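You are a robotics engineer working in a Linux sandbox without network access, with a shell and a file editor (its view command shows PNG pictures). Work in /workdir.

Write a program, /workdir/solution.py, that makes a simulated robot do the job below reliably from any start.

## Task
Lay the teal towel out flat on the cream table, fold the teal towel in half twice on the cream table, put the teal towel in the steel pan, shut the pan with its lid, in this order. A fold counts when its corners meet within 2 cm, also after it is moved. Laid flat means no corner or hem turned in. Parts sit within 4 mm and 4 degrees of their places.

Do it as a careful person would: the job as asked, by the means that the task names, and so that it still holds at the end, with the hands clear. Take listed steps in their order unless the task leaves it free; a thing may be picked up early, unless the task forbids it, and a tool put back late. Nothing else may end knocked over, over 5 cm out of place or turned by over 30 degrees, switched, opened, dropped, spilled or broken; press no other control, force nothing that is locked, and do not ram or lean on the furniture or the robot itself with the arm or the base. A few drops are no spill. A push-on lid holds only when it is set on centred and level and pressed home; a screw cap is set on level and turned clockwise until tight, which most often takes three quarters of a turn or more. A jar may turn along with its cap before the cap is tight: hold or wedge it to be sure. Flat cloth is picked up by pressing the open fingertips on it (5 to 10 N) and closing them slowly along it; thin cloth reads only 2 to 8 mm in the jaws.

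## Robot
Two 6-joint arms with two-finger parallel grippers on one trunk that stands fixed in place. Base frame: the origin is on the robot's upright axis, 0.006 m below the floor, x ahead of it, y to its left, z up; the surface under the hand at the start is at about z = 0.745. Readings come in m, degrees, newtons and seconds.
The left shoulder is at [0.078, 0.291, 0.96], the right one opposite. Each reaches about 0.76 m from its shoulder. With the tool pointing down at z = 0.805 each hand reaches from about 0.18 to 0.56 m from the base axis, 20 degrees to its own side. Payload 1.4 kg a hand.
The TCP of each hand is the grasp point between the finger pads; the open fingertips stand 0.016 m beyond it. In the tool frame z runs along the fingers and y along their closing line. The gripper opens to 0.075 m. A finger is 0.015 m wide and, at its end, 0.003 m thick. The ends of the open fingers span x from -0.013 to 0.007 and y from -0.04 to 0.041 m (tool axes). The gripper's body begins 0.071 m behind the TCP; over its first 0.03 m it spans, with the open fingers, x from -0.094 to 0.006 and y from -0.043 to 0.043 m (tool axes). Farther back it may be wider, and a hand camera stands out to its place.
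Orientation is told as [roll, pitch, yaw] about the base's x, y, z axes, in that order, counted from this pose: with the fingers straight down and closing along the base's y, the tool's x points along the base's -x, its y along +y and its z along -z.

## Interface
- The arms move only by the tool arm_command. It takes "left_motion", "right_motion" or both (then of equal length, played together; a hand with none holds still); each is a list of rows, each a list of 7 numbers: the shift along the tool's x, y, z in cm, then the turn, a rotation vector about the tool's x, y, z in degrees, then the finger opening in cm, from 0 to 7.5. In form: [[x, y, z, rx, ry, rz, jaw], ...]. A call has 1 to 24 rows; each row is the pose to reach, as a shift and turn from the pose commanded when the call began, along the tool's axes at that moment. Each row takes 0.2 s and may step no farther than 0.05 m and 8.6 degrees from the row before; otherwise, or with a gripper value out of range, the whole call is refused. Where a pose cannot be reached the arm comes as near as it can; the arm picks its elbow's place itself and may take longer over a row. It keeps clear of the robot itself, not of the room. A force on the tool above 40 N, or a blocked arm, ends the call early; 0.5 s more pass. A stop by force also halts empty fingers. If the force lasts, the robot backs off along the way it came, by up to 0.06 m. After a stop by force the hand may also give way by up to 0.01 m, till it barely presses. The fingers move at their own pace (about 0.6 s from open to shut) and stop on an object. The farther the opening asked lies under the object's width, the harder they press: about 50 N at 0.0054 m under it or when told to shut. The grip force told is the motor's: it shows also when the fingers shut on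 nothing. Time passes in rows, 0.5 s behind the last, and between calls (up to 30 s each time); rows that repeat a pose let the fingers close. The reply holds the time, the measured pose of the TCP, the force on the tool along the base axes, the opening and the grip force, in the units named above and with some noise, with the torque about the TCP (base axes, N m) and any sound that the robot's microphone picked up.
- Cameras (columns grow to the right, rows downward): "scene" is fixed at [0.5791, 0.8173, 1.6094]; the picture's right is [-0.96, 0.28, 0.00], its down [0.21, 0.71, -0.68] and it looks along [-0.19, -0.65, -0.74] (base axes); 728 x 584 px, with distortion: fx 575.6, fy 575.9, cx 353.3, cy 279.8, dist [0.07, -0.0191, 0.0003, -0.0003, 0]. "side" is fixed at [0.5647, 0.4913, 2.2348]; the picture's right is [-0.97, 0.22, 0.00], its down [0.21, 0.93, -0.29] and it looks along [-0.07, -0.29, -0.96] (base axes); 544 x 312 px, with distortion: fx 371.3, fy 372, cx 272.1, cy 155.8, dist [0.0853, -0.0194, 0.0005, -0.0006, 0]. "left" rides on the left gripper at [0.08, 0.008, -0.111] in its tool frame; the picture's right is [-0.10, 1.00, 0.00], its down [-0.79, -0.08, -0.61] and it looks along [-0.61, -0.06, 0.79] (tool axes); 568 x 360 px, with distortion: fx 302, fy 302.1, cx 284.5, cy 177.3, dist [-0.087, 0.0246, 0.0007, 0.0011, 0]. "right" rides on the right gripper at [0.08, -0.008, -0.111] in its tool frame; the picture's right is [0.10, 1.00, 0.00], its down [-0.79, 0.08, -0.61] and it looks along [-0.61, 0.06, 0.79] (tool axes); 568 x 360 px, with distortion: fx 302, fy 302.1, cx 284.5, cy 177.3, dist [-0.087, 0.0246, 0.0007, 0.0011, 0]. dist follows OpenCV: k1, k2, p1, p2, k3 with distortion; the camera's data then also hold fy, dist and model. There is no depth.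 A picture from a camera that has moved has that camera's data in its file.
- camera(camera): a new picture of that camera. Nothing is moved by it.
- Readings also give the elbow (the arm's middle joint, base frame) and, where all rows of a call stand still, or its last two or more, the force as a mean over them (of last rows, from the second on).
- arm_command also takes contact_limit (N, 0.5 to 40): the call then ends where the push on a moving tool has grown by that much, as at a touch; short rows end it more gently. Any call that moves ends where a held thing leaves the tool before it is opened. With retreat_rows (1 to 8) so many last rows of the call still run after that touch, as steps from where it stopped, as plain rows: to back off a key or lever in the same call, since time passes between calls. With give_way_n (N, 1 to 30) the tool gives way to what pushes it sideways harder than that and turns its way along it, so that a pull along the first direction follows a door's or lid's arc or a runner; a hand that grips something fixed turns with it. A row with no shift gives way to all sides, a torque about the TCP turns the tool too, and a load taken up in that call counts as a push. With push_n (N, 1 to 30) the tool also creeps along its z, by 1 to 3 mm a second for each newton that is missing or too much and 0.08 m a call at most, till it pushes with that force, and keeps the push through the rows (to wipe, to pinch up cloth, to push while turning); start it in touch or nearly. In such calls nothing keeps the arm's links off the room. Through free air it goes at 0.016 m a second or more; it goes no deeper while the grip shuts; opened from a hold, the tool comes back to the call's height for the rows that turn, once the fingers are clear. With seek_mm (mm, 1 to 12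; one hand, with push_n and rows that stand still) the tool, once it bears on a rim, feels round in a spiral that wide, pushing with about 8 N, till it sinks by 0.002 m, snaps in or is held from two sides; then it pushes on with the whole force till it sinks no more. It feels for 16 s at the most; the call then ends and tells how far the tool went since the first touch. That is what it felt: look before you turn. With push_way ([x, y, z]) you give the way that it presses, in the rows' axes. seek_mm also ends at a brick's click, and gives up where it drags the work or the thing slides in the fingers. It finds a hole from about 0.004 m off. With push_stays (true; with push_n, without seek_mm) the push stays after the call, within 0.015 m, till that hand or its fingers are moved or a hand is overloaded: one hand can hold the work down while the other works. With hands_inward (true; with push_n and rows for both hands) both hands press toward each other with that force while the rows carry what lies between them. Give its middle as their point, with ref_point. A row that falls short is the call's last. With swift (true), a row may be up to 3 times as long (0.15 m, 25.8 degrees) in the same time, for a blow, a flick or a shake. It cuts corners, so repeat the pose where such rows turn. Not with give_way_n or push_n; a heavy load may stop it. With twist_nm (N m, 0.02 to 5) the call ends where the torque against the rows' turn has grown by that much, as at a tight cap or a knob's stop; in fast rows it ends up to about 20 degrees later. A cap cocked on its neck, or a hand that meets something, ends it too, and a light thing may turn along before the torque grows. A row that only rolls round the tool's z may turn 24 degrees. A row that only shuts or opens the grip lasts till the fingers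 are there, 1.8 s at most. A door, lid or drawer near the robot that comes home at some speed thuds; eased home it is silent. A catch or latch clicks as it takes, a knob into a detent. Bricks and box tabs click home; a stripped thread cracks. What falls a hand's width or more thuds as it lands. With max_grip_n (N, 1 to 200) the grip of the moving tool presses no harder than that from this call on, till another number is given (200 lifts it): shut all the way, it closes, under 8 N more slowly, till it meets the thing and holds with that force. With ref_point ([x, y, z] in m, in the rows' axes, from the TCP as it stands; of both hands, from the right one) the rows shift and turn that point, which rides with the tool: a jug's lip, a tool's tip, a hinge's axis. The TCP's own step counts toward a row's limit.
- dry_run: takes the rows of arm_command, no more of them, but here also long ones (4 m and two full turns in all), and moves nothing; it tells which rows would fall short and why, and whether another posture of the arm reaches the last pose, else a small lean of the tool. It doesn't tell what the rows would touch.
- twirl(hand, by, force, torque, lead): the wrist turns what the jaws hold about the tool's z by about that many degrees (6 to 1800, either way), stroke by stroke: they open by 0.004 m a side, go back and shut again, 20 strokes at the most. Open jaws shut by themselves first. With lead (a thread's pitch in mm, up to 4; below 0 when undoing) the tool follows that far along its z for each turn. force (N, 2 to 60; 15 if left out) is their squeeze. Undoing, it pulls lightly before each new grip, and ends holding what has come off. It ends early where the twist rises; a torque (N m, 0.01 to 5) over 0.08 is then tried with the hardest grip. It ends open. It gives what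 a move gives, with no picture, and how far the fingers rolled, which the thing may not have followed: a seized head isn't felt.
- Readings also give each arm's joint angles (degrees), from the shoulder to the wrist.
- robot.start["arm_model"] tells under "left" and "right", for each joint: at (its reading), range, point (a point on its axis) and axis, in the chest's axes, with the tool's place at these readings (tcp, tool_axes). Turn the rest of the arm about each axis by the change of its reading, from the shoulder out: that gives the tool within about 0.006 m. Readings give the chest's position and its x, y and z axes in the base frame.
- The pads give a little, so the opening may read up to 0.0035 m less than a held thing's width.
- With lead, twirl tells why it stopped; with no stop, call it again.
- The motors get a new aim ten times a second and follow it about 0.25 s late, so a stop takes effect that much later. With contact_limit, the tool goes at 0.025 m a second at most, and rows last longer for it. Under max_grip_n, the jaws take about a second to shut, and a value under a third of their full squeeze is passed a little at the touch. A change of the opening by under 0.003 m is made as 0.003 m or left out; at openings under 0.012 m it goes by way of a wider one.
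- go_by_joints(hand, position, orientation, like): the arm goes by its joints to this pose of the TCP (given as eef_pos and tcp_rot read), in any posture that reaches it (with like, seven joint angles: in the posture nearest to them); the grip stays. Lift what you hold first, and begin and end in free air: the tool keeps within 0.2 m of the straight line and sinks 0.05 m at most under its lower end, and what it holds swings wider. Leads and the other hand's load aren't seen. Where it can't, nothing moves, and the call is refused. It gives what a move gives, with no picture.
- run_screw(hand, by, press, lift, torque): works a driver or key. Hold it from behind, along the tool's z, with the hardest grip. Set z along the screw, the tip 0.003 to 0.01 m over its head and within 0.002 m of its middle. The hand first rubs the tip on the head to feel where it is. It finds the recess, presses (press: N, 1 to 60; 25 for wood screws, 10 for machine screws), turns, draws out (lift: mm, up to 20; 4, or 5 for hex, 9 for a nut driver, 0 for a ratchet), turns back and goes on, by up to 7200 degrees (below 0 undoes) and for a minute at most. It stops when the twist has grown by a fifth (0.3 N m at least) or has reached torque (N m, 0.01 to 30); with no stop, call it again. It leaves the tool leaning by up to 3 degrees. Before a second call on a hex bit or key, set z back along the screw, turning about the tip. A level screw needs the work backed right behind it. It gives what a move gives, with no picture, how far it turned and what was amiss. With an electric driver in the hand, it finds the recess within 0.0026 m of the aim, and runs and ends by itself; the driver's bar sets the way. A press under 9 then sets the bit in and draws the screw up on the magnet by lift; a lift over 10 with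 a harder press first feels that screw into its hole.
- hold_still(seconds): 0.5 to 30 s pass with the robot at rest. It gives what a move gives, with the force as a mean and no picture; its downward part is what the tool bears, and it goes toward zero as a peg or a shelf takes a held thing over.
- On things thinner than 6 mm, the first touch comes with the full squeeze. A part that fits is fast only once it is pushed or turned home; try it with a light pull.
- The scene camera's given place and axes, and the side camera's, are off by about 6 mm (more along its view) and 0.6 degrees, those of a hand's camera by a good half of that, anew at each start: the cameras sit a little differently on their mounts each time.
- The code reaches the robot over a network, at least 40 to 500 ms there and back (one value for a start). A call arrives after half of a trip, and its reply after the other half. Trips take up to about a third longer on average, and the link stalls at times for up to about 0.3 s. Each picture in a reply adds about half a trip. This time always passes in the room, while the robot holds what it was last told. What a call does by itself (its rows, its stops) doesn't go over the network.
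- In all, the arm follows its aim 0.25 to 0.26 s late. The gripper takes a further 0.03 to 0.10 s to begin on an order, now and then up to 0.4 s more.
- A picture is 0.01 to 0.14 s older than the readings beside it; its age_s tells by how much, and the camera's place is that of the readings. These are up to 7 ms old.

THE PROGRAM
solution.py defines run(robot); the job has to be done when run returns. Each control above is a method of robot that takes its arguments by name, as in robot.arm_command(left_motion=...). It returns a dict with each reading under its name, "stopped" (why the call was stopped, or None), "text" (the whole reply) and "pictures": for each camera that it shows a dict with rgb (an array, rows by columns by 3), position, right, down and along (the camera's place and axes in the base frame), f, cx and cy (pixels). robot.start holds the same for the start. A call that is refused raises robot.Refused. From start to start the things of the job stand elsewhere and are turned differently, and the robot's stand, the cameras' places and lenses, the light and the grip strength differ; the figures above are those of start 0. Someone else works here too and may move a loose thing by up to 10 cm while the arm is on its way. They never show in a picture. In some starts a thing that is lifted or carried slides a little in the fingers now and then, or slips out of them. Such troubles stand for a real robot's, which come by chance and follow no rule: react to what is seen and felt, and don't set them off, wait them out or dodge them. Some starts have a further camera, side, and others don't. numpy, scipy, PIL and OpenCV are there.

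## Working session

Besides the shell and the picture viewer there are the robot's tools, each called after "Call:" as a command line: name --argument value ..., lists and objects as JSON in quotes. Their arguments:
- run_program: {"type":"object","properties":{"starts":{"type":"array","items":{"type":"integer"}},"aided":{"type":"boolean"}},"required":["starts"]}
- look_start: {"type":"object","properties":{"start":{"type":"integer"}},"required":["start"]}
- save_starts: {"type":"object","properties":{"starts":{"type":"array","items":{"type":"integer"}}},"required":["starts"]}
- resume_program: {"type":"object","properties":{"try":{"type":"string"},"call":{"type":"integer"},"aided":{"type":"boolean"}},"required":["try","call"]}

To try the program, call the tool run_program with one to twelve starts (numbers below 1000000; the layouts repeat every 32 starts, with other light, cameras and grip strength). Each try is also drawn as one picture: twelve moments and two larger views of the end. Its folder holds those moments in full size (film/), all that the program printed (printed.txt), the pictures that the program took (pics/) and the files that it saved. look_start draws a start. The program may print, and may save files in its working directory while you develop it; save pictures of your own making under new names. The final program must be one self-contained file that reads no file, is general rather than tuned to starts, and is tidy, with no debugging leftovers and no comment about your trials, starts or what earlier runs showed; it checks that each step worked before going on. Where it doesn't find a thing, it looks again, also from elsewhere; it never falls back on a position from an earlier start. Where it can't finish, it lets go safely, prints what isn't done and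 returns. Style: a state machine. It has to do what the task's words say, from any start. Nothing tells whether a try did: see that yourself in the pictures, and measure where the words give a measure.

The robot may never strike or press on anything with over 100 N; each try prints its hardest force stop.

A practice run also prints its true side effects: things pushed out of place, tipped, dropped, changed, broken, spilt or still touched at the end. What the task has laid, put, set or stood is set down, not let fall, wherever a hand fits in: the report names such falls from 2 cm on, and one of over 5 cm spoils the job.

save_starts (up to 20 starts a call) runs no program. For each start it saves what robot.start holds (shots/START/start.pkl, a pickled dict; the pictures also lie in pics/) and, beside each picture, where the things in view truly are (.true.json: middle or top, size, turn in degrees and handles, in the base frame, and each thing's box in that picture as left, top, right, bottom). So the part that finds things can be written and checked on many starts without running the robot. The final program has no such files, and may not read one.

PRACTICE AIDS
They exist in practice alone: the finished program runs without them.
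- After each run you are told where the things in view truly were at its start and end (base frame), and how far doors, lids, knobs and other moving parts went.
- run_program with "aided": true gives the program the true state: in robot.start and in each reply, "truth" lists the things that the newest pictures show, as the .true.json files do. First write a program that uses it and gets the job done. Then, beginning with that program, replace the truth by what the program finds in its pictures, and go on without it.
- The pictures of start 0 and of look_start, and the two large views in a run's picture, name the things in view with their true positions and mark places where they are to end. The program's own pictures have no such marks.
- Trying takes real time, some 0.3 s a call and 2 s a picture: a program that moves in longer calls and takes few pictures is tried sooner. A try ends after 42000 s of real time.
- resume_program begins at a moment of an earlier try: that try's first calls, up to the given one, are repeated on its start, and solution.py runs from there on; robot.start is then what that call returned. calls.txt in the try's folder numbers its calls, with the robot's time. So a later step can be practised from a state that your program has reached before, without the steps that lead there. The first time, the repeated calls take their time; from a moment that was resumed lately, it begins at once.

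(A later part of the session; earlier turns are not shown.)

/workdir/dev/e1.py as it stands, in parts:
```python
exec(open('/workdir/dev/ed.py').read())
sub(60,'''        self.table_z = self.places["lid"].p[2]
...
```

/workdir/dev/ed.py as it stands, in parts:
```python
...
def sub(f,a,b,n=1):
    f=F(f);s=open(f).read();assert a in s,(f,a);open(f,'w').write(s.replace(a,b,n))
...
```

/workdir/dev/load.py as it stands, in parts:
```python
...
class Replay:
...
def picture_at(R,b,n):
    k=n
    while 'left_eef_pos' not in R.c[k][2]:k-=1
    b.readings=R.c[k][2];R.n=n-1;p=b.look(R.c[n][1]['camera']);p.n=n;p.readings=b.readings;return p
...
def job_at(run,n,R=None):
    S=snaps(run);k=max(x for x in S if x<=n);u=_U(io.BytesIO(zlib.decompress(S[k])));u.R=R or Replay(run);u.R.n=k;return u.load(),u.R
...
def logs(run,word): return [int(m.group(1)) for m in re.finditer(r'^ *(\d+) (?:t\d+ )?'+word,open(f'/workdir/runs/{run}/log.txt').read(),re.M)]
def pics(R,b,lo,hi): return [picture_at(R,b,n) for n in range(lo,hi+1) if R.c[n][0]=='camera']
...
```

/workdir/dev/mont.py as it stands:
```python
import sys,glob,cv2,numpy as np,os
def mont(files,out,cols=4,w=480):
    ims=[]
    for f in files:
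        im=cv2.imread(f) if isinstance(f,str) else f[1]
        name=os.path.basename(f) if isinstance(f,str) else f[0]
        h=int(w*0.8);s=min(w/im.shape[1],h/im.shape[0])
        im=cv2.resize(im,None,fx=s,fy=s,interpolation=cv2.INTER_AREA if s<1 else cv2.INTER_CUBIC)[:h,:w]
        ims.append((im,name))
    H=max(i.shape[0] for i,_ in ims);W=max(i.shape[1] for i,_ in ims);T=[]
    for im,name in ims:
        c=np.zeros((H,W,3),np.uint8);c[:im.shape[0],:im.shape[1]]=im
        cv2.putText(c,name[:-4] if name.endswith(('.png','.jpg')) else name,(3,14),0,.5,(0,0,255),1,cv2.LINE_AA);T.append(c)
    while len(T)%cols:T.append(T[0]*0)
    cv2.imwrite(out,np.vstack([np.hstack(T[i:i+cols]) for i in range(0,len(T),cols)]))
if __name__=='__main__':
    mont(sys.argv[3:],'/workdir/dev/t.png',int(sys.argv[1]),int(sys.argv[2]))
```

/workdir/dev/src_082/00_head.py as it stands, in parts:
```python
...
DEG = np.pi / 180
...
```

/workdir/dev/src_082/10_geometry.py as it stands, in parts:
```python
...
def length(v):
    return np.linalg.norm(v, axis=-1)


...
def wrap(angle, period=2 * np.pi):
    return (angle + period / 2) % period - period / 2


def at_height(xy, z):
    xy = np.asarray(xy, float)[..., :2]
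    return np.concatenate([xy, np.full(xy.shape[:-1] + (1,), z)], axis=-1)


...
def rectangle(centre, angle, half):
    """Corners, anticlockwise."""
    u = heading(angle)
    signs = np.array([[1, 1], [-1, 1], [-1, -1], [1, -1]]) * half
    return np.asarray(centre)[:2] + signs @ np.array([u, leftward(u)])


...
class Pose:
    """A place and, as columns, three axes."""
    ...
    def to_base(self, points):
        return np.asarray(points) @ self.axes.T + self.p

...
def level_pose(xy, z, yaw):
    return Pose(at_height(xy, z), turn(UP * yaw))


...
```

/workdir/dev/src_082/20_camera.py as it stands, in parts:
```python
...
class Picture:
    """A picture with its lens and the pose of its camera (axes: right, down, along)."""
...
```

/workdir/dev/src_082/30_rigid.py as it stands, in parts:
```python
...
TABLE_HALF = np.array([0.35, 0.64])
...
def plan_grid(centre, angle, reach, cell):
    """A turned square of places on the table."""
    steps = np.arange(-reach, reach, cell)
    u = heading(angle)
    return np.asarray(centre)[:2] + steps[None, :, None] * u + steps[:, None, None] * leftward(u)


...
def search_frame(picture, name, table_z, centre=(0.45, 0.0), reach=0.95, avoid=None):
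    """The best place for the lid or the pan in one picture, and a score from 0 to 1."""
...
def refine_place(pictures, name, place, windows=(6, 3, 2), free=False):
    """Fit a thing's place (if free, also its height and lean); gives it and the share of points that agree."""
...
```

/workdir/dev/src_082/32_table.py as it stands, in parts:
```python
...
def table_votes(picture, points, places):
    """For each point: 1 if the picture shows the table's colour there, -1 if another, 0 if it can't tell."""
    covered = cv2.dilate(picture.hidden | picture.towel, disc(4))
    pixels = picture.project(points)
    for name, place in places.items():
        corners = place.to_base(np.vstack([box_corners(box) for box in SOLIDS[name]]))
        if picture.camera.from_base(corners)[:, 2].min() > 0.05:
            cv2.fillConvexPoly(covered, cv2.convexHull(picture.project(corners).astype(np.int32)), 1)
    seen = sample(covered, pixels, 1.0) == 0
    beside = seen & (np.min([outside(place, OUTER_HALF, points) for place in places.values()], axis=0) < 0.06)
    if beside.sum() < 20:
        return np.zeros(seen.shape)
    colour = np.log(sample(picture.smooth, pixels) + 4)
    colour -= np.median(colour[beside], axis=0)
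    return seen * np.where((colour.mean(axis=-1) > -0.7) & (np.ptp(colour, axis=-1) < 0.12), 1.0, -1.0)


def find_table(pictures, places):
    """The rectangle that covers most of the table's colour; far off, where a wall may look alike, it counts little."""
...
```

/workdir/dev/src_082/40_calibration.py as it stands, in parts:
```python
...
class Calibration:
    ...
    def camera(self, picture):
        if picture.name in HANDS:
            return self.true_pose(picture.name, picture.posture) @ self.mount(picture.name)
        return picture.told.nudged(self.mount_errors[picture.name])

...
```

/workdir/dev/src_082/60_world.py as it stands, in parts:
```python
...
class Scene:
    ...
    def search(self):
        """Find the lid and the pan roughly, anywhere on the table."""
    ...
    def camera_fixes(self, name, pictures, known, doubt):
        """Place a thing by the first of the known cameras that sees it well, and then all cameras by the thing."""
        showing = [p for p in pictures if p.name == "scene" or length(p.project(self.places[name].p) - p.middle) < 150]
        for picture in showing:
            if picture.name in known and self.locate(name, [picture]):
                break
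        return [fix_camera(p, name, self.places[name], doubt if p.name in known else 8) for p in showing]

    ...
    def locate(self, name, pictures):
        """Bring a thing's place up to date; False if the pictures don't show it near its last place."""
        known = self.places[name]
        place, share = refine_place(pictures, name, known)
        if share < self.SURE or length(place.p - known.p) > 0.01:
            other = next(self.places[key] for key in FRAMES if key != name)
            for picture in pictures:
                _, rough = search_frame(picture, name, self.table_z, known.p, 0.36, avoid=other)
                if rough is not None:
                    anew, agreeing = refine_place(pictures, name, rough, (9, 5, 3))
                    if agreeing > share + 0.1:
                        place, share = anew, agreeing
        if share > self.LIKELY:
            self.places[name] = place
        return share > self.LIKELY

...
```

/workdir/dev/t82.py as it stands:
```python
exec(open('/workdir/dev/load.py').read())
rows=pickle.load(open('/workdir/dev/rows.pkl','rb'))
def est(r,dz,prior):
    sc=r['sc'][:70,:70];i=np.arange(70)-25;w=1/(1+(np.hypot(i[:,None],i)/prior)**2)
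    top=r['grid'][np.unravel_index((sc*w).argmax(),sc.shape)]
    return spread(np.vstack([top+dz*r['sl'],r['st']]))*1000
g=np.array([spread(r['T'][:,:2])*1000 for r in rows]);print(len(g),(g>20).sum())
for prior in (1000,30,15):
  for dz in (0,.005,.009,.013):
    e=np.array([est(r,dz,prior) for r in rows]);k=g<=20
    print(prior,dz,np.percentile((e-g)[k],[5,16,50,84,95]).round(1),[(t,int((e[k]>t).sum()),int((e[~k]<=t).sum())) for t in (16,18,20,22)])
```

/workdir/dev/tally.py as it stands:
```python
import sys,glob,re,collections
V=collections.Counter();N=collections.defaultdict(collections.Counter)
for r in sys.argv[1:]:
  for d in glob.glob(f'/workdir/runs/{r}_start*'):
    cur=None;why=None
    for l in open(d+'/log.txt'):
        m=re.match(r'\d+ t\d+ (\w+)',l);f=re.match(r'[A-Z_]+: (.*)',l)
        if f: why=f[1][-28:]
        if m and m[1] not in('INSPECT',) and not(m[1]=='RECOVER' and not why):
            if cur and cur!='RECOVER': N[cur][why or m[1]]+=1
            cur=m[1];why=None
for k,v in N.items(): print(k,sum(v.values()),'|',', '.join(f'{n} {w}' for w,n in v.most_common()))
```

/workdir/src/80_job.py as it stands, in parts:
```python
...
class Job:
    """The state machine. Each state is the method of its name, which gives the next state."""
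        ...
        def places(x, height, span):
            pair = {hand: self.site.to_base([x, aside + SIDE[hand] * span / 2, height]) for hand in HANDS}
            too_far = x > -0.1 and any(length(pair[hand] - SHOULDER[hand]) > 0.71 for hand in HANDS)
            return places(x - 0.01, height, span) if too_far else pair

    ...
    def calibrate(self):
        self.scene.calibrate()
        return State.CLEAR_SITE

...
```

View /workdir/dev/t.png

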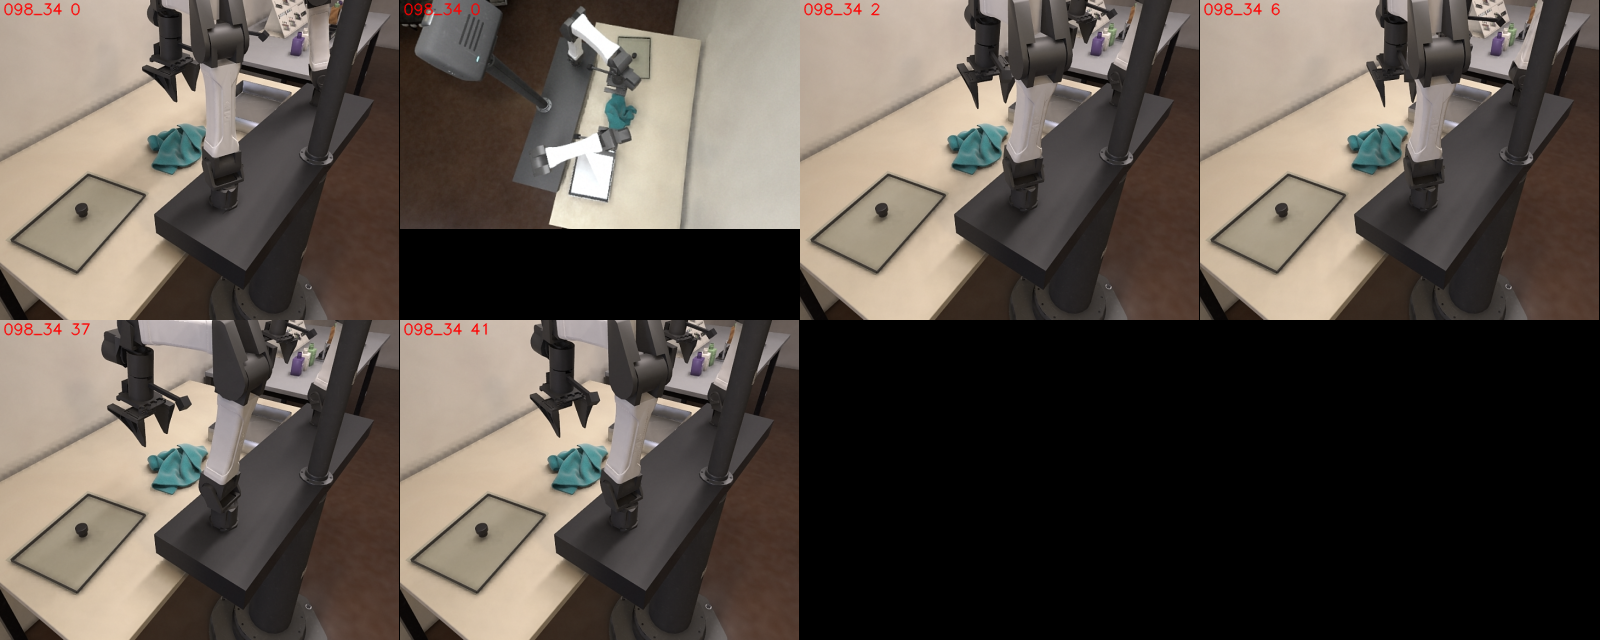

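```bash
cd /workdir && cat src/30_rigid.py; python3 dev/show.py 5 320 098_34:3-43:r
```

```text
# ---------------------------------------------------------------- finding the lid and the pan

@dataclass(frozen=True)
class Frame:
    """The rectangle by which a thing is seen: half sides and height over the thing's foot."""
    half: tuple
    height: float
    dark_line: bool

    def points(self, count=24):
        """Points along the sides, and the direction of the side at each."""
        corners = at_height(rectangle([0, 0], 0, self.half), self.height)
        sides = np.roll(corners, -1, axis=0) - corners
        share = np.linspace(0.04, 0.96, count)[None, :, None]
        return (corners[:, None] + share * sides[:, None]).reshape(-1, 3), np.repeat(unit(sides), count, axis=0)


FRAMES = {"lid": Frame((0.107, 0.142), 0.0025, True), "pan": Frame((0.1103, 0.1453), 0.060, False)}
PAN_FLOOR = Frame((0.109, 0.144), 0.003, False)
OUTER_HALF = np.array([0.115, 0.150])
TABLE_HALF = np.array([0.35, 0.64])
# Boxes that fill the things: the lid's glass and knob, and the pan's four walls.
SOLIDS = {"lid": np.array([[[-0.115, -0.150, 0], [0.115, 0.150, 0.01]], [[-0.014, -0.014, 0], [0.014, 0.014, 0.04]]]),
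          "pan": np.array([[[0.110, -0.148, 0], [0.113, 0.148, 0.06]], [[-0.113, -0.148, 0], [-0.110, 0.148, 0.06]],
                           [[-0.113, 0.145, 0], [0.113, 0.148, 0.06]], [[-0.113, -0.148, 0], [0.113, -0.145, 0.06]]])}


def plan_grid(centre, angle, reach, cell):
    """A turned square of places on the table."""
    steps = np.arange(-reach, reach, cell)
    u = heading(angle)
    return np.asarray(centre)[:2] + steps[None, :, None] * u + steps[:, None, None] * leftward(u)


def side_scores(plan, half, dark_line):
    """For each cell as the middle: how well two sides along the rows show (half: in cells)."""
    before, after = np.roll(plan, 3 if dark_line else 1, axis=0), np.roll(plan, -3 if dark_line else -1, axis=0)
    if dark_line:
        line = (np.minimum(before, after) - plan) / 0.3
    else:
        along = np.abs(np.roll(plan, 1, axis=1) - np.roll(plan, -1, axis=1))
        line = (np.abs(before - after) - 1.5 * along - 0.02) / 0.15
    line = cv2.dilate(np.nan_to_num(np.clip(line, 0, 1), nan=0.25), np.ones((2, 1), np.uint8))
    side = cv2.blur(line, (2 * half[0] - 3, 2), anchor=(-1, 0))
    return (np.roll(side, half[1], axis=0) + np.roll(side, -half[1], axis=0)) / 2


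def search_frame(picture, name, table_z, centre=(0.45, 0.0), reach=0.95, avoid=None):
    """The best place for the lid or the pan in one picture, and a score from 0 to 1."""
    frame, cell = FRAMES[name], 0.003
    grey = picture.clear_grey.copy()
    if avoid is not None:
        outline = at_height(rectangle(avoid.p, avoid.yaw, OUTER_HALF + 0.01), avoid.p[2])
        cv2.fillConvexPoly(grey, picture.project(outline).astype(np.int32), np.nan)
    grid = plan_grid(centre, 0, reach, cell)
    levels = [(frame.height, 1.0)] if frame.dark_line else [(frame.height, 0.7), (0.002, 0.3)]
    plans = [sample(grey, picture.project(at_height(grid, table_z + z)), np.nan) for z, _ in levels]
    middle, best = reach / cell, (0.0, None)
    cells = np.round(np.array(frame.half) / cell).astype(int).tolist()
    for angle in np.arange(0, 180, 3) * DEG:
        spin = cv2.getRotationMatrix2D((middle, middle), angle / DEG, 1.0)
        score = 0
        for plan, (_, weight) in zip(plans, levels):
            spun = cv2.warpAffine(plan, spin, plan.shape, borderValue=np.nan)
            score = score + weight * np.sqrt(np.abs(side_scores(spun, cells, frame.dark_line)
                                                    * side_scores(cv2.transpose(spun), cells[::-1], frame.dark_line).T))
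        _, top, _, (column, row) = cv2.minMaxLoc(score)
        if top > best[0]:
            place = level_pose(centre, table_z, angle).to_base([column * cell - reach, row * cell - reach, 0])
            best = (top, level_pose(place, table_z, angle))
    return best


@dataclass
class Sighting:
    """Where the points of a thing's frame were seen, each across its side only."""
    picture: Picture
    name: str
    points: np.ndarray
    pixels: np.ndarray
    normals: np.ndarray

    def misses(self, place, camera=None):
        return np.sum((self.picture.project(place.to_base(self.points), camera) - self.pixels) * self.normals, -1)


def sight_frame(picture, name, place, window, camera=None):
    """Look for the frame's sides within so many pixels of where they are expected."""
    frame = FRAMES[name]
    points, sides = frame.points()
    pixels = picture.project(place.to_base(points), camera)
    normals = leftward(unit(picture.project(place.to_base(points + 0.002 * sides), camera) - pixels))
    distance = length(place.to_base(points) - picture.camera.p)
    width = np.clip(picture.focal[0] * (0.005 if frame.dark_line else 0.002) / distance, 2.5, 10)[:, None]
    steps = np.arange(-window - 10, window + 10.1, 0.5)
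    across = pixels[:, None] + steps[None, :, None] * normals[:, None]
    image = picture.dark_lines if frame.dark_line else picture.clear_grey
    profile = np.mean([sample(image, across + k * leftward(normals)[:, None], np.nan) for k in (-2, 0, 2)], axis=0)
    response = profile if frame.dark_line else 8 * np.abs(np.gradient(profile, axis=1))
    ranked = np.nan_to_num(response) * (np.abs(steps) <= window) * (1 - 0.5 * np.abs(steps) / window)
    peak = np.argmax(ranked, axis=1)
    top = response[np.arange(len(peak)), peak][:, None]
    weights = np.where(np.abs(steps - steps[peak][:, None]) <= width, np.maximum(response - 0.4 * top, 0), 0)
    offset = np.sum(weights * steps, axis=1) / (np.sum(weights, axis=1) + 1e-9)
    seen = np.isfinite(offset) & (top[:, 0] > 0.15) & (ranked.max(axis=1) > 0)
    return Sighting(picture, name, points[seen], (pixels + offset[:, None] * normals)[seen], normals[seen])


def robust(misses, scale=1.0):
    """Residuals whose squares add up to a Cauchy loss."""
    return np.sign(misses) * scale * np.sqrt(np.log1p((misses / scale) ** 2))


def frame_response(picture, name, pixels, along):
    """How well a frame shows at these pixels (..., points, 2), with its sides running along."""
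    if FRAMES[name].dark_line:
        lines = cv2.GaussianBlur(np.nan_to_num(np.minimum(picture.dark_lines, 0.6), nan=0.04), (0, 0), 2.5)
        return sample(lines, pixels, 0.04).mean(axis=-1)
    down, right = np.nan_to_num(np.gradient(picture.clear_grey))
    size = np.hypot(right, down) + 1e-6
    gain = np.clip(size - 0.012, 0, 0.05) / size ** 2
    field = cv2.GaussianBlur(np.dstack([gain * (right ** 2 - down ** 2), gain * 2 * right * down]), (0, 0), 2.5)
    wanted = -np.stack([along[:, 0] ** 2 - along[:, 1] ** 2, 2 * along[:, 0] * along[:, 1]], axis=-1)
    return np.sqrt(np.maximum(np.sum(sample(field, pixels) * wanted, axis=-1), 0)).mean(axis=-1)


def visible_edges(picture, name, place):
    """Points on a thing's frame, for the pan also on its floor's border, and their sides' way in the picture."""
    points, sides = FRAMES[name].points(12)
    if name == "pan":
        floor, floor_sides = PAN_FLOOR.points(6)
        eye = place.from_base(picture.camera.p)
        at_rim = floor + (eye - floor) * (FRAMES[name].height - PAN_FLOOR.height) / (eye[2] - PAN_FLOOR.height)
        open_to_view = np.all(np.abs(at_rim[:, :2]) < FRAMES[name].half, axis=1)
        points, sides = np.vstack([points, floor[open_to_view]]), np.vstack([sides, floor_sides[open_to_view]])
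    points, further = place.to_base(points), place.to_base(points + 0.002 * sides)
    return points, unit(picture.project(further) - picture.project(points))


@dataclass
class Fix:
    """A camera's pose in a thing's axes as one picture shows it, and the covariance of its error."""
    picture: Picture
    name: str
    camera: Pose
    covariance: np.ndarray


def fix_camera(picture, name, place, doubt):
    """Find the camera's pose by a frame, if it is turned by no more than doubt (degrees) from the expected."""
    points, along = visible_edges(picture, name, place)
    steps = np.linspace(-doubt, doubt, 17) * DEG
    turns = np.array(list(itertools.product(steps, steps, steps[2:-2:2])))
    local = picture.camera.from_base(points) @ Rotation.from_rotvec(turns).as_matrix()
    scores = frame_response(picture, name, picture.project(picture.camera.to_base(local)), along)
    camera = picture.camera.nudged(np.r_[np.zeros(3), turns[np.argmax(scores)]])
    spread = np.repeat([0.005, 0.03], 3)
    for window in (9, 5, 3):
        sighting = sight_frame(picture, name, place, window, camera)
        fit = least_squares(lambda x: np.r_[robust(sighting.misses(place, camera.nudged(x * spread)), window / 4), x],
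                            np.zeros(6))
        camera = camera.nudged(fit.x * spread)
    if np.sum(np.abs(sighting.misses(place, camera)) < 1) < 30:
        return None
    slopes = fit.jac[:-6] / spread * (1.0 if FRAMES[name].dark_line else 0.5)
    return Fix(picture, name, place.inverse() @ camera, np.linalg.inv(slopes.T @ slopes + np.eye(6)))


def refine_place(pictures, name, place, windows=(6, 3, 2), free=False):
    """Fit a thing's place (if free, also its height and lean); gives it and the share of points that agree."""
    spread = np.array([0.02, 0.02, 0.01, 0.05, 0.05, 0.1] if free else [0.02, 0.02, 0, 0, 0, 0.1])
    sightings = []
    for window in windows:
        sightings = [sight_frame(picture, name, place, window) for picture in pictures]

        def residuals(x):
            moved = place.nudged(x * spread)
            return np.concatenate([robust(s.misses(moved), window / 3) for s in sightings] + [x])

        place = place.nudged(least_squares(residuals, np.zeros(6)).x * spread)
    agreeing = sum(np.sum(np.abs(s.misses(place)) < 1.5) for s in sightings)
    points = place.to_base(FRAMES[name].points()[0])
    in_view = sum(np.isfinite(sample(p.clear_grey, p.project(points), np.nan)).sum() for p in pictures)
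    return place, agreeing / max(in_view, 70 if pictures[0].name == "scene" else 30)


def knob_scores(picture, points):
    """For a level grid of 2 mm cells: by how much a disc of the knob's size is darker and greyer than all sides of it."""
    vividness = np.log(picture.smooth.max(axis=2) + 8) + np.clip(picture.tealness, 0, 1)
    plan = sample(np.where(picture.hidden, np.nan, vividness), picture.project(points), np.nan)
    patches = ndimage.uniform_filter(np.nan_to_num(plan, nan=5.5), 5)
    around = np.min([np.roll(patches, np.round(14 * heading(angle)).astype(int), (0, 1))
                     for angle in np.arange(0, 360, 20) * DEG], axis=0)
    inside = cv2.filter2D(np.nan_to_num(plan, nan=5.5), -1, disc(7) / disc(7).sum())
    return np.where(np.isnan(plan), 0.1, np.tanh(np.maximum(around - inside, 0)))


def find_knob(pictures, centre, heights):
    """The top of the lid's knob, near the centre and at one of these heights; None if the pictures agree on none."""
    grid, best = plan_grid(centre, 0, 0.24, 0.002), (0.28, None)
    for z in heights:
        _, top, _, (column, row) = cv2.minMaxLoc(np.mean([knob_scores(p, at_height(grid, z)) for p in pictures], axis=0))
        if top > best[0]:
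            best = (top, at_height(grid[row, column], z))
    dbg("knob", *best)
    return best[1]
```

View /workdir/dev/t.png

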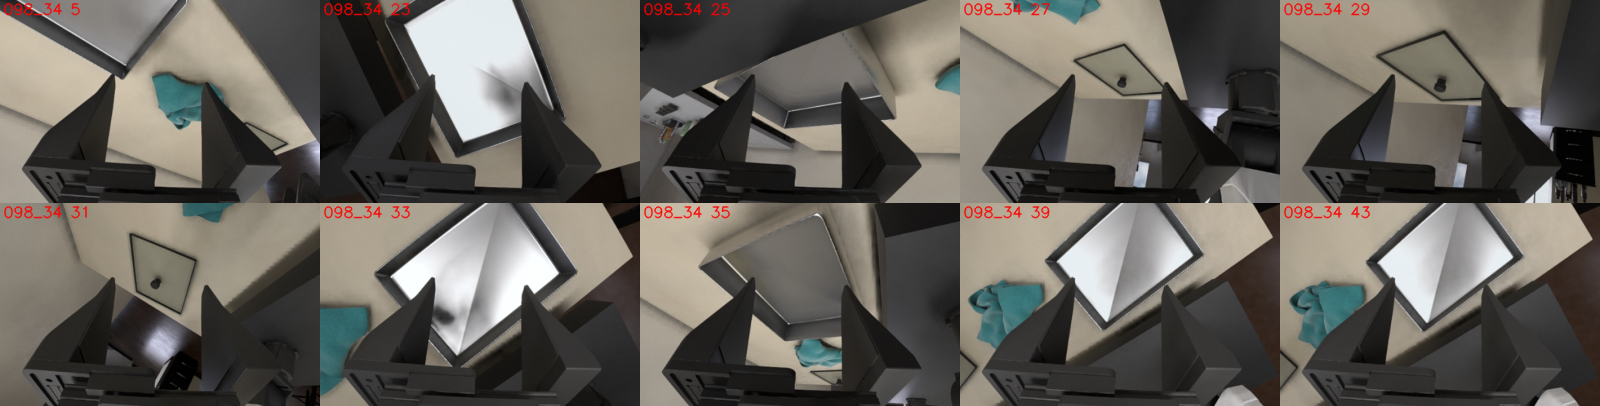

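```bash
cd /workdir && python3 - <<'E'
exec(open('/workdir/dev/load.py').read())
j,R=job_at('098_start34',36);b=j.body;S=j.scene
true=level_pose((.321,-.287),S.table_z,4*DEG)
for n in (5,23,25,33,35,39,43,37):
    p=picture_at(R,b,n);s,r=search_frame(p,'pan',S.table_z,S.places['pan'].p,.36,avoid=S.places['lid'])
    a,sh=refine_place([p],'pan',r,(9,5,3));t,st=refine_place([p],'pan',true)
    print(n,round(s,2),r.p,round(r.yaw/DEG),round(sh,2),'true',t.p,round(st,2),'known',round(refine_place([p],'pan',S.places['pan'])[1],2))
E
grep -h "lid err.*table err" runs/0[789]*/log.txt | sed 's/, /,/g; s/ err//g' | awk '!s[$3 $6]++' | awk '{printf "%s %s | %s %s ;  ", $6,$7,$9,$10} NR%4==0{print ""}'
```

```text
5 0.57 [ 0.318 -0.293  0.74 ] 6 1.0 true [ 0.317 -0.292  0.74 ] 1.0 known 0.93
23 0.64 [ 0.314 -0.284  0.74 ] 6 0.7 true [ 0.315 -0.284  0.74 ] 0.74 known 0.55
25 0.48 [ 0.312 -0.29   0.74 ] 6 0.86 true [ 0.312 -0.29   0.74 ] 0.8 known 0.65
33 0.68 [ 0.324 -0.292  0.74 ] 6 0.67 true [ 0.321 -0.29   0.74 ] 0.7 known 0.55
35 0.53 [ 0.309 -0.293  0.74 ] 6 0.53 true [ 0.311 -0.292  0.74 ] 0.67 known 0.5
39 0.75 [ 0.324 -0.292  0.74 ] 6 0.58 true [ 0.323 -0.291  0.74 ] 0.58 known 0.55
43 0.75 [ 0.324 -0.292  0.74 ] 6 0.57 true [ 0.321 -0.29   0.74 ] 0.55 known 0.52
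37 0.32 [0.231 0.079 0.74 ] 3 0.0 true [ 0.321 -0.286  0.74 ] 0.14 known 0.1
[-2,-1,1] 0.2 | [-13,-6,1] -0.3 ;  [0,0,1] 0.4 | [-8,-16,1] -0.6 ;  [0,0,1] 0.5 | [-83,12,1] -8.5 ;  [2,2,1] 0.0 | [-10,-8,1] -0.2 ;  
[0,1,0] 1.0 | [-13,-3,0] -0.3 ;  [-2,2,1] 0.7 | [-9,15,1] 0.2 ;  [-1,-2,-1] 0.3 | [-10,9,-1] -0.3 ;  [-4,0,0] -0.1 | [-33,-28,0] -1.8 ;  
[1,0,-1] 0.9 | [-13,14,-1] -0.1 ;  [-3,2,1] -0.8 | [-18,-9,1] -0.0 ;  [0,3,-1] 0.0 | [-9,14,-1] 0.5 ;  [0,0,-1] 0.1 | [-13,6,-1] -0.7 ;  
[-3,2,1] 0.5 | [-58,20,1] -5.4 ;  [2,-3,-1] 0.3 | [-9,12,-1] 0.3 ;  [0,-2,1] 0.2 | [-18,-10,1] -0.8 ;  [0,-2,2] 0.4 | [-6,-22,2] -0.4 ;  
[-3,3,1] -0.1 | [22,37,1] 3.4 ;  [1,1,0] 1.0 | [-12,-11,0] -0.7 ;  [0,-3,-1] 0.6 | [-2,-10,-1] -1.8 ;  [1,-3,0] -0.4 | [-61,4,0] 7.3 ;  
[3,0,1] 1.1 | [-8,-19,1] -0.3 ;  [-2,-2,2] 0.7 | [-11,-11,1] -0.2 ;  [-2,0,0] 0.0 | [-3,-11,0] 0.7 ;  [-1,0,2] 0.2 | [-60,13,2] -6.8 ;  
[2,2,1] -0.0 | [-10,-9,1] -0.2 ;  [0,0,0] 1.0 | [-12,8,0] 0.7 ;  [-1,-1,0] 0.4 | [-10,9,0] -0.3 ;  [1,-1,0] -0.2 | [-9,6,0] -0.2 ;  
[-2,-1,1] 0.2 | [-8,12,1] -1.1 ;  [-1,4,1] -0.1 | [-6,18,1] -1.2 ;  [-2,2,1] 0.5 | [-70,15,1] -7.3 ;  [-40,29,2] -89.4 | [40,396,2] -51.0 ;  
[1,1,2] 1.0 | [-9,-9,2] -0.4 ;  [-2,-3,2] 0.5 | [-22,-13,2] -1.0 ;  [-1,1,0] 0.2 | [-4,14,0] 0.8 ;  [-1,3,0] -0.2 | [-10,10,0] 0.5 ;  
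[0,1,0] 0.4 | [-22,-3,0] -1.8 ;  [1,-2,0] 0.2 | [-59,13,0] 5.4 ;  [-1,2,2] 0.2 | [-46,-1,2] -4.0 ;  [0,-3,0] 0.2 | [-10,11,0] 0.1 ;  
[1,-1,3] 0.0 | [-17,-4,3] -0.6 ;  [1,-2,1] 0.5 | [-8,-2,1] -0.6 ;  
```

```bash
cd /workdir && cat > dev/t85.py <<'E'
exec(open('/workdir/dev/load.py').read())
# table votes of all runs
out={}
for run in sum((runs(k) for k in ('078','079','082','098')),[]):
    if run[4:] in [k[4:] for k in out] or not logs(run,'CALIBRATE') or not logs(run,'CLEAR_SITE'): continue
    n=logs(run,'CLEAR_SITE')[0];j,R=job_at(run,n);P=pics(R,j.body,1,n);P=P[max(i for i,p in enumerate(P) if p.name=='scene'):]
    T=R.truth['table'];out[run]=dict(pics=[(p.name,R.c[p.n][2]['pictures'][p.name],p.camera.p,p.camera.axes,np.packbits(p.hidden>0)) for p in P],places={k:(v.p,v.axes) for k,v in j.scene.places.items()},true=(T.get('centre') or T['top'],T['yaw']+90))
pickle.dump(out,open('/workdir/dev/tables.pkl','wb'));print(len(out))
E
python3 dev/t85.py
cat > dev/t86.py <<'E'
exec(open('/workdir/dev/load.py').read())
D=pickle.load(open('/workdir/dev/tables.pkl','rb'));ims=[]
def get(d):
    P=[]
    for name,raw,cp,ca,h in d['pics']:
        p=Picture(name,dict(raw,rgb=cv2.imdecode(raw['rgb'],1)));p.camera=Pose(cp,ca);p.hidden=np.unpackbits(h)[:p.hidden.size].reshape(p.hidden.shape);P.append(p)
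    return P,{k:Pose(*v) for k,v in d['places'].items()}
for run,d in D.items():
    if len(sys.argv)>1 and run[9:] not in sys.argv[1:]: continue
    P,pl=get(d);z=pl['lid'].p[2];t=find_table(P,pl);true=level_pose(d['true'][0],z,d['true'][1]*DEG)
    e=((t.p-true.p)[:2]*1000).round(),wrap(t.yaw-true.yaw,np.pi)/DEG;print(run[9:],*e[0].astype(int),'%.1f'%e[1],end=' | ')
    if len(sys.argv)>1 or abs(e[1])>2.5 or length(e[0])>40:
        grid=plan_grid((.4,0),0,1.,.0125);v=np.clip(sum(table_votes(p,at_height(grid,z),pl) for p in P),-2,2)
        im=cv2.resize(np.dstack([128+v*60]*3).astype(np.uint8),None,fx=2.5,fy=2.5,interpolation=0)
        for q,c in ((t,(255,0,0)),(true,(0,200,0))): cv2.polylines(im,[((rectangle(q.p,q.yaw,TABLE_HALF)-[-.6,-1])/.005).astype(np.int32)],True,c)
        ims+=[(run,np.ascontiguousarray(im[:,80:])),('',np.ascontiguousarray(P[0].rgb[...,::-1]))]
if ims: mont(ims[:18],'/workdir/dev/t.png',6,266)
E
python3 dev/t86.py
```

```text
36
1 20 33 3.6 | 10 -9 12 0.3 | 11 -18 -10 -0.8 | 15 -6 -17 -0.4 | 17 22 37 3.4 | 19 -12 -11 -0.7 | 20 -2 -10 -1.8 | 22 -61 4 7.3 | 3 -7 -24 -0.3 | 4 -11 -11 -0.2 | 5 -3 -6 0.7 | 7 -61 8 -6.8 | 12 -8 -16 -0.7 | 13 -83 12 -8.5 | 14 -10 -9 -0.2 | 16 -12 8 0.7 | 2 -10 8 -0.9 | 21 -10 9 -0.3 | 25 -9 6 -0.2 | 27 -12 19 -0.1 | 52 -8 12 -1.1 | 6 -10 14 0.5 | 8 -13 11 -0.7 | 9 -14 11 -1.2 | 33 -64 18 -6.3 | 34 51 401 -54.0 | 35 -9 -9 -0.4 | 36 -22 -13 -1.0 | 37 -9 15 -0.2 | 38 -10 10 0.5 | 39 -40 6 -3.8 | 40 -78 6 7.4 | 41 -46 -1 -4.0 | 42 -10 11 0.1 | 43 -64 -3 -5.6 | 44 -8 -2 -0.6 | 
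```

View /workdir/dev/t.png

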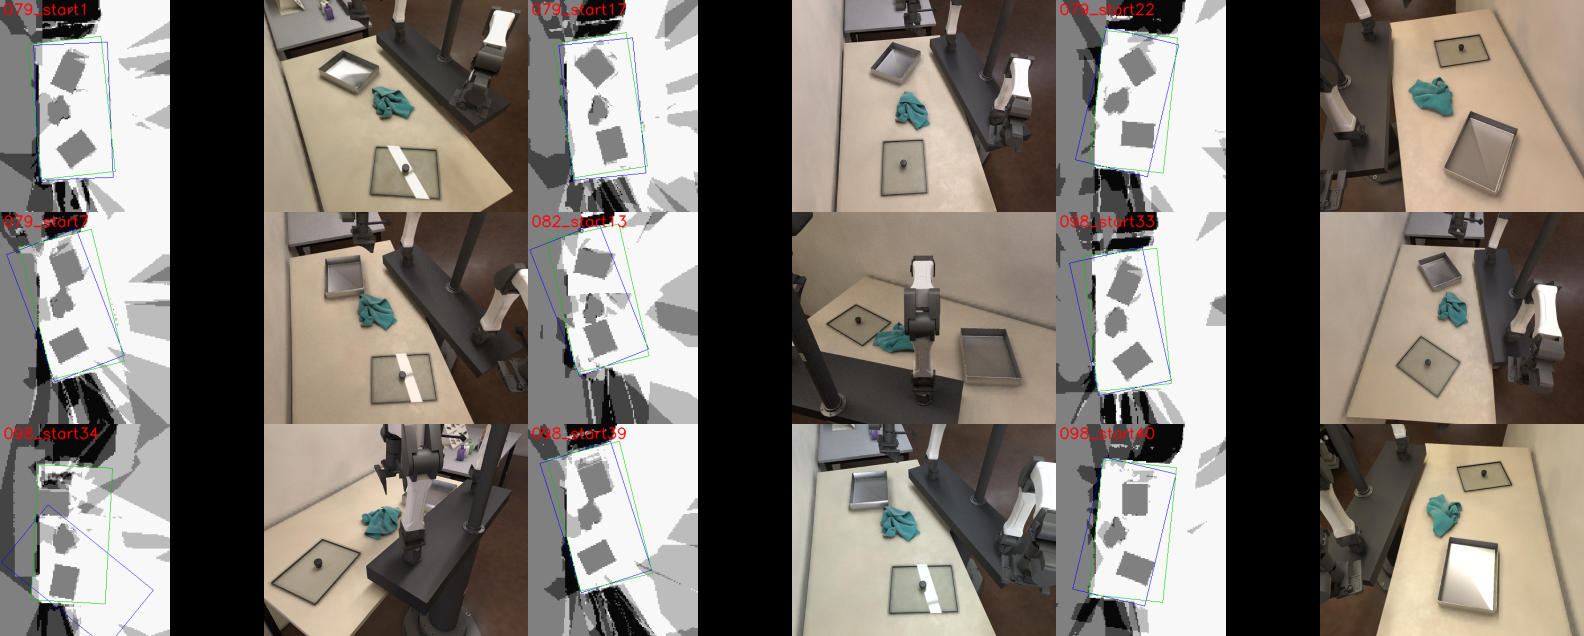

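```bash
cd /workdir && cp -r src dev/src_098 && cat dev/ed.py && python3 - <<'E'
exec(open('dev/ed.py').read())
sub(32,"colour -= np.median(colour[beside], axis=0)","colour -= np.percentile(colour[beside], 70, axis=0)")
sub(60,"""                _, rough = search_frame(picture, name, self.table_z, known.p, 0.36, avoid=other)
                if rough is not None:
                    anew, agreeing = refine_place(pictures, name, rough, (9, 5, 3))
                    if agreeing > share + 0.1:""","""                score, rough = search_frame(picture, name, self.table_z, known.p, 0.36, avoid=other)
                if rough is not None:
                    anew, agreeing = refine_place(pictures, name, rough, (9, 5, 3))
                    if agreeing > share + (-0.05 if score > 0.62 else 0.1):""")
sub(60,"""        for picture in showing:
            if picture.name in known and""","""        for picture in sorted(showing, key=lambda p: length((p.camera.p - self.places[name].p)[:2])):
            if picture.name in known and""")
E
python3 dev/t86.py; grep -ln "fit_to\|calibrate()" dev/t*.py
```

```text
import glob
def F(k): return glob.glob(f'/workdir/src/{k}_*.py')[0] if isinstance(k,int) or k=='00' else '/workdir/'+k
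def sub(f,a,b,n=1):
    f=F(f);s=open(f).read();assert a in s,(f,a);open(f,'w').write(s.replace(a,b,n))
def put(f,head,new):
    """replace the def/class that starts with head by new"""
    f=F(f);L=open(f).read().split('\n');k=[i for i,l in enumerate(L) if l.lstrip().startswith(head)];assert len(k)==1,(head,k);i=k[0];ind=len(L[i])-len(L[i].lstrip());j=i+1
    while j<len(L) and (not L[j].strip() or len(L[j])-len(L[j].lstrip())>ind): j+=1
    while not L[j-1].strip(): j-=1
    open(f,'w').write('\n'.join(L[:i]+new.strip('\n').split('\n')+L[j:]) if new else '\n'.join(L[:i-1]+L[j:]))
def add(f,new): open(F(f),'a').write(new)
1 30 33 3.6 | 10 -9 12 0.3 | 11 -18 -10 -0.8 | 15 -6 -17 -0.4 | 17 22 37 3.4 | 19 -12 -11 -0.7 | 20 -2 -10 -1.8 | 22 -61 4 7.3 | 3 -7 -24 -0.3 | 4 -11 -11 -0.2 | 5 5 10 3.7 | 7 -61 8 -6.8 | 12 -8 -16 -0.7 | 13 -83 12 -8.5 | 14 -10 -9 -0.2 | 16 -12 13 0.7 | 2 -10 8 -0.9 | 21 -10 -1 -0.3 | 25 -9 6 -0.2 | 27 -12 19 -0.1 | 52 -8 12 -1.1 | 6 -10 14 0.5 | 8 -13 11 -0.7 | 9 -14 11 -1.2 | 33 -64 18 -6.3 | 34 -12 14 -0.0 | 35 -9 -9 -0.4 | 36 -22 -13 -1.0 | 37 -4 14 0.8 | 38 -10 10 0.5 | 39 -40 6 -3.8 | 40 -78 6 7.4 | 41 -46 -1 -4.0 | 42 -10 11 0.1 | 43 -64 -3 -5.6 | 44 -8 -2 -0.6 | dev/t3.py
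dev/t35.py
dev/t72.py
```

```bash
cd /workdir && cat > dev/t87.py <<'E'
exec(open('/workdir/dev/load.py').read())
from multiprocessing import Pool
def one(run):
    R=Replay(run);j=Job(R);S=j.scene
    try: S.calibrate()
    except Exception as e: return f"{run[9:]} {e!r}"
    o=run[9:]+':'
    for k,p in S.places.items():
        T=R.truth[k];o+=' %d,%d,%d'%tuple(((p.to_base([0,0,{'lid':.02,'pan':.03}[k]])-T['centre'])*1000).round())+' %.1f'%wrap(p.yaw/DEG-T['yaw'],180)
    return o
with Pool(2) as P: print(*P.map(one,sum((runs(k) for k in sys.argv[1:]),[])),sep=' | ')
E
time python3 dev/t87.py 082 098; python3 dev/tally.py 078 079 082 098 | cut -c1-260
```

```text
12: 0,2,1 -0.4 0,-1,1 0.4 | 13: 0,1,1 -0.1 0,0,1 0.5 | 14: 1,4,1 0.5 2,2,1 -0.0 | 16: 1,4,0 0.5 0,0,0 1.0 | 2: 2,2,1 -0.1 -2,2,1 0.7 | 21: 2,2,-1 -0.5 -1,-1,-1 0.4 | 25: 2,0,0 0.4 1,-1,0 -0.2 | 27: -1,4,-1 0.4 1,0,-1 0.9 | 52: 2,-2,1 -0.6 -3,-1,1 0.2 | 6: 0,2,-1 0.2 0,3,-1 -0.1 | 8: 3,0,-1 -0.3 0,0,-1 0.1 | 9: 3,2,1 -0.4 -1,4,1 -0.1 | 33: 1,4,2 0.0 -2,1,2 0.5 | 34: 2,4,2 0.2 -2,0,2 0.7 | 35: -3,3,2 0.6 1,1,2 1.0 | 36: -1,-1,2 -0.3 -2,-3,2 0.7 | 37: 1,1,0 0.4 -1,1,0 0.2 | 38: 0,5,1 0.1 -1,4,1 -0.3 | 39: 1,0,1 -0.5 -1,0,1 0.4 | 40: 4,1,0 -0.2 1,-2,0 0.2 | 41: 1,3,2 -0.1 -1,2,2 0.3 | 42: 2,0,0 0.3 0,-3,0 0.3 | 43: 0,0,3 0.1 1,-1,3 0.0 | 44: 0,2,1 -0.3 1,-2,1 0.5
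FOLD_ONCE 74 | 72 FOLD_AGAIN, 2 GRAB
FOLD_AGAIN 93 | 44 CHECK_FOLD, 24 idn't get hold of all layers, 10 uch or too little of the end, 8 of the first fold don't meet, 5 dn't get hold of both layers, 2 GRAB
CHECK_FOLD 55 | 34 STOW, 17 GRAB, 4  isn't where it was expected
STOW 33 | 20 CHECK_PAN, 6 DRAG_NEAR, 3 idn't get hold of all layers, 2 lded towel lies out of reach, 1 an arm was held up, 1 r slipped out of the fingers
CHECK_PAN 20 | 10 FETCH_LID, 10 GRAB
FETCH_LID 30 | 19 SHUT_PAN, 10 FETCH_LID, 1 the lid has been moved
SHUT_PAN 19 | 9 CHECK_LID, 8 ingers missed the lid's knob, 1 the lid has been moved, 1 the pan has been moved
CALIBRATE 36 | 36 CLEAR_SITE
CLEAR_SITE 182 | 141 GRAB, 35 CLEAR_SITE, 3 g slipped out of the fingers, 2 ingers missed the lid's knob, 1 TAKE_HEM
GRAB 182 | 134 TAKE_TAIL, 48 the towel is out of reach
TAKE_TAIL 313 | 176 STRETCH, 122 TAKE_TAIL, 9 of the towel is out of reach, 4 an arm was held up, 2 g slipped out of the fingers
STRETCH 176 | 104 TAKE_FLAP, 65 HAND_OVER, 4 get hold of opposite corners, 2 CLEAR_SITE, 1 g slipped out of the fingers
TAKE_FLAP 101 | 96 LAY_OUT, 2 of the towel is out of reach, 2  isn't where it was expected, 1 an arm was held up
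LAY_OUT 135 | 54 FOLD_ONCE, 54 SMOOTH, 13 TAKE_HEM, 4 GRAB, 4 g slipped out of the fingers, 3 hands don't hold a long side, 3 an arm was held up
HAND_OVER 63 | 62 TAKE_TAIL, 1 g slipped out of the fingers
SMOOTH 52 | 28 TAKE_HEM, 22 FOLD_ONCE, 2 GRAB
TAKE_HEM 39 | 37 LAY_OUT, 2 of the towel is out of reach
FREE_LID 21 | 10 FETCH_LID, 6 a place is out of reach, 3 n arm was held up on its way, 1 an arm was held up, 1 ingers missed the lid's knob
DRAG_NEAR 6 | 5 CHECK_FOLD, 1 idn't get hold of all layers
UNFOLD 6 | 6 LAY_OUT
real	2m5.961s
user	4m6.084s
sys	0m1.422s
```

```bash
cd /workdir && python3 - <<'E'
import glob,re
from collections import defaultdict
D=defaultdict(list);H=[]
for f in sorted(glob.glob('runs/079_*/log.txt')+glob.glob('runs/082_*/log.txt')+glob.glob('runs/098_*/log.txt')):
    held=None;st=None
    for l in open(f):
        m=re.match(r'\d+ t\d+ (\w+)',l)
        if m: st=m.group(1)
        m=re.search(r' hang (\d+) \[.*, (-?\d+)\]',l)
        if m: hang=(int(m.group(1))//10,int(m.group(2))//10)
        if ' held (' in l: held=[(int(a),int(b)) for a,b in re.findall(r"', (\d), (\d+)\)",l)]
        m=re.search(r'(\d+) span ([\d.]+)',l)
        if m and st=='STRETCH' and len(held)==2:
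            a,b=sorted(h[0] for h in held);k='same' if a==b else 'diag' if b-a==2 else 'long' if (a,b) in((0,1),(2,3)) else 'short'
            D[k].append((round(float(m.group(2))*100),held[0][1],held[1][1],hang,f.split('/')[1].replace('start','')[1:]+':'+m.group(1)))
for k,v in D.items():
    v=sorted(v);print(k,len(v),'n>=47:',sum(x[0]>=47 for x in v));print('  ',*[f"{x[0]}({x[1]},{x[2]})h{x[3][0]}/{x[3][1]}" for x in v if x[0]<47 or k!='diag'])
E
```

```text
diag 154 n>=47: 103
   37(39,100)h42/40 37(73,106)h41/39 37(107,40)h46/46 38(34,42)h37/39 38(129,73)h45/45 39(114,42)h36/36 40(31,124)h29/30 40(38,65)h47/43 40(48,69)h40/41 40(50,116)h45/42 40(64,29)h47/44 40(105,24)h36/35 41(31,92)h38/41 41(33,18)h43/43 41(35,19)h39/38 41(39,99)h39/40 41(63,48)h38/40 41(72,75)h34/38 42(32,89)h46/43 42(72,36)h39/37 43(37,101)h46/43 43(39,94)h41/42 43(40,47)h40/40 43(47,33)h35/36 43(70,26)h38/39 43(123,35)h36/37 44(28,33)h36/36 44(28,34)h42/42 44(35,31)h47/47 44(41,45)h36/35 44(41,81)h39/40 44(43,55)h48/45 44(43,80)h46/48 44(51,40)h44/43 44(74,48)h43/41 44(88,48)h36/37 45(39,91)h40/38 45(52,15)h46/44 45(82,37)h48/48 46(34,59)h43/44 46(36,34)h47/43 46(36,79)h41/42 46(40,21)h35/37 46(41,54)h44/45 46(42,40)h50/52 46(42,125)h38/39 46(45,42)h38/36 46(50,47)h46/45 46(58,48)h44/41 46(95,34)h44/43 46(100,38)h39/42
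long 20 n>=47: 1
   35(49,89)h38/34 37(70,117)h35/36 38(32,23)h44/46 40(20,101)h44/43 40(111,27)h37/37 41(35,56)h43/38 42(16,29)h43/40 42(22,43)h36/35 42(27,51)h38/39 42(27,92)h40/38 42(44,111)h42/43 42(64,31)h41/42 42(69,50)h40/40 42(95,23)h36/37 43(38,79)h38/37 43(40,92)h34/34 44(25,115)h39/39 44(89,52)h41/41 46(93,18)h45/43 47(80,36)h43/41
short 1 n>=47: 0
   34(28,129)h36/35
```

```bash
cd /workdir && cat >> dev/t82.py <<'E'
e=np.array([est(r,.009,25) for r in rows]);so=np.array([r['sl']@r['out'] for r in rows]);ss=np.array([r['sl']@r['side'] for r in rows]);d=np.array([r['dist'] for r in rows]);ip=np.array([r['inpan'] for r in rows])
print()
for nm,v,B in (('out',so,(-1,-.3,-.1,.1,.3,1)),('side',ss,(-1,-.3,-.1,.1,.3,1)),('dist',d,(0,.2,.25,.33,.5)),('pan',ip,(-1,.5,2))):
    for lo,hi in zip(B,B[1:]):
        k=(v>lo)&(v<=hi);a=k&(g<=19);b=k&(g>22)
        if a.sum() and b.sum(): print(nm,lo,hi,a.sum(),np.percentile((e-g)[a],[10,50,90]).round(),'rej %.2f'%(e[a]>19.5).mean(),'|',b.sum(),np.percentile((e-g)[b],[10,50,90]).round(),'acc %.2f'%(e[b]<=19.5).mean())
E
python3 dev/t82.py | tail -17
```

```text
15 0.013 [-10.2  -4.9  -0.8   2.4  10.5] [(16, 127, 99), (18, 69, 127), (20, 34, 167), (22, 26, 202)]

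out -1 -0.3 54 [-9. -1. 32.] rej 0.26 | 64 [-23.  -4.  35.] acc 0.39
out -0.3 -0.1 45 [-7. -3.  2.] rej 0.07 | 70 [-20.  -4.  17.] acc 0.29
out -0.1 0.1 108 [-4. -0.  3.] rej 0.05 | 103 [-20.  -3.   5.] acc 0.32
out 0.1 0.3 55 [-4. -1.  3.] rej 0.05 | 56 [-18.  -1.  12.] acc 0.32
out 0.3 1 42 [-2.  1.  4.] rej 0.14 | 37 [-32. -11.  10.] acc 0.54
side -1 -0.3 113 [-4. -0.  3.] rej 0.06 | 118 [-20.  -3.   9.] acc 0.35
side -0.3 -0.1 66 [-7. -1. 21.] rej 0.14 | 77 [-23.  -4.  10.] acc 0.39
side -0.1 0.1 98 [-6. -1.  4.] rej 0.10 | 89 [-22.  -5.  13.] acc 0.37
side 0.1 0.3 15 [-5. -1.  3.] rej 0.00 | 31 [-28.  -2.  22.] acc 0.29
side 0.3 1 12 [-2.  1. 31.] rej 0.42 | 15 [-19.  21.  44.] acc 0.20
dist 0.2 0.25 87 [-4.  1.  4.] rej 0.13 | 96 [-23.  -3.  13.] acc 0.38
dist 0.25 0.33 99 [-4. -1.  2.] rej 0.05 | 83 [-21.  -3.   5.] acc 0.35
dist 0.33 0.5 118 [-8. -1. 11.] rej 0.13 | 151 [-23.  -4.  22.] acc 0.34
pan -1 0.5 235 [-4. -0.  3.] rej 0.06 | 209 [-23.  -3.   9.] acc 0.37
pan 0.5 2 69 [-9. -2. 32.] rej 0.23 | 121 [-23.  -5.  38.] acc 0.31
```

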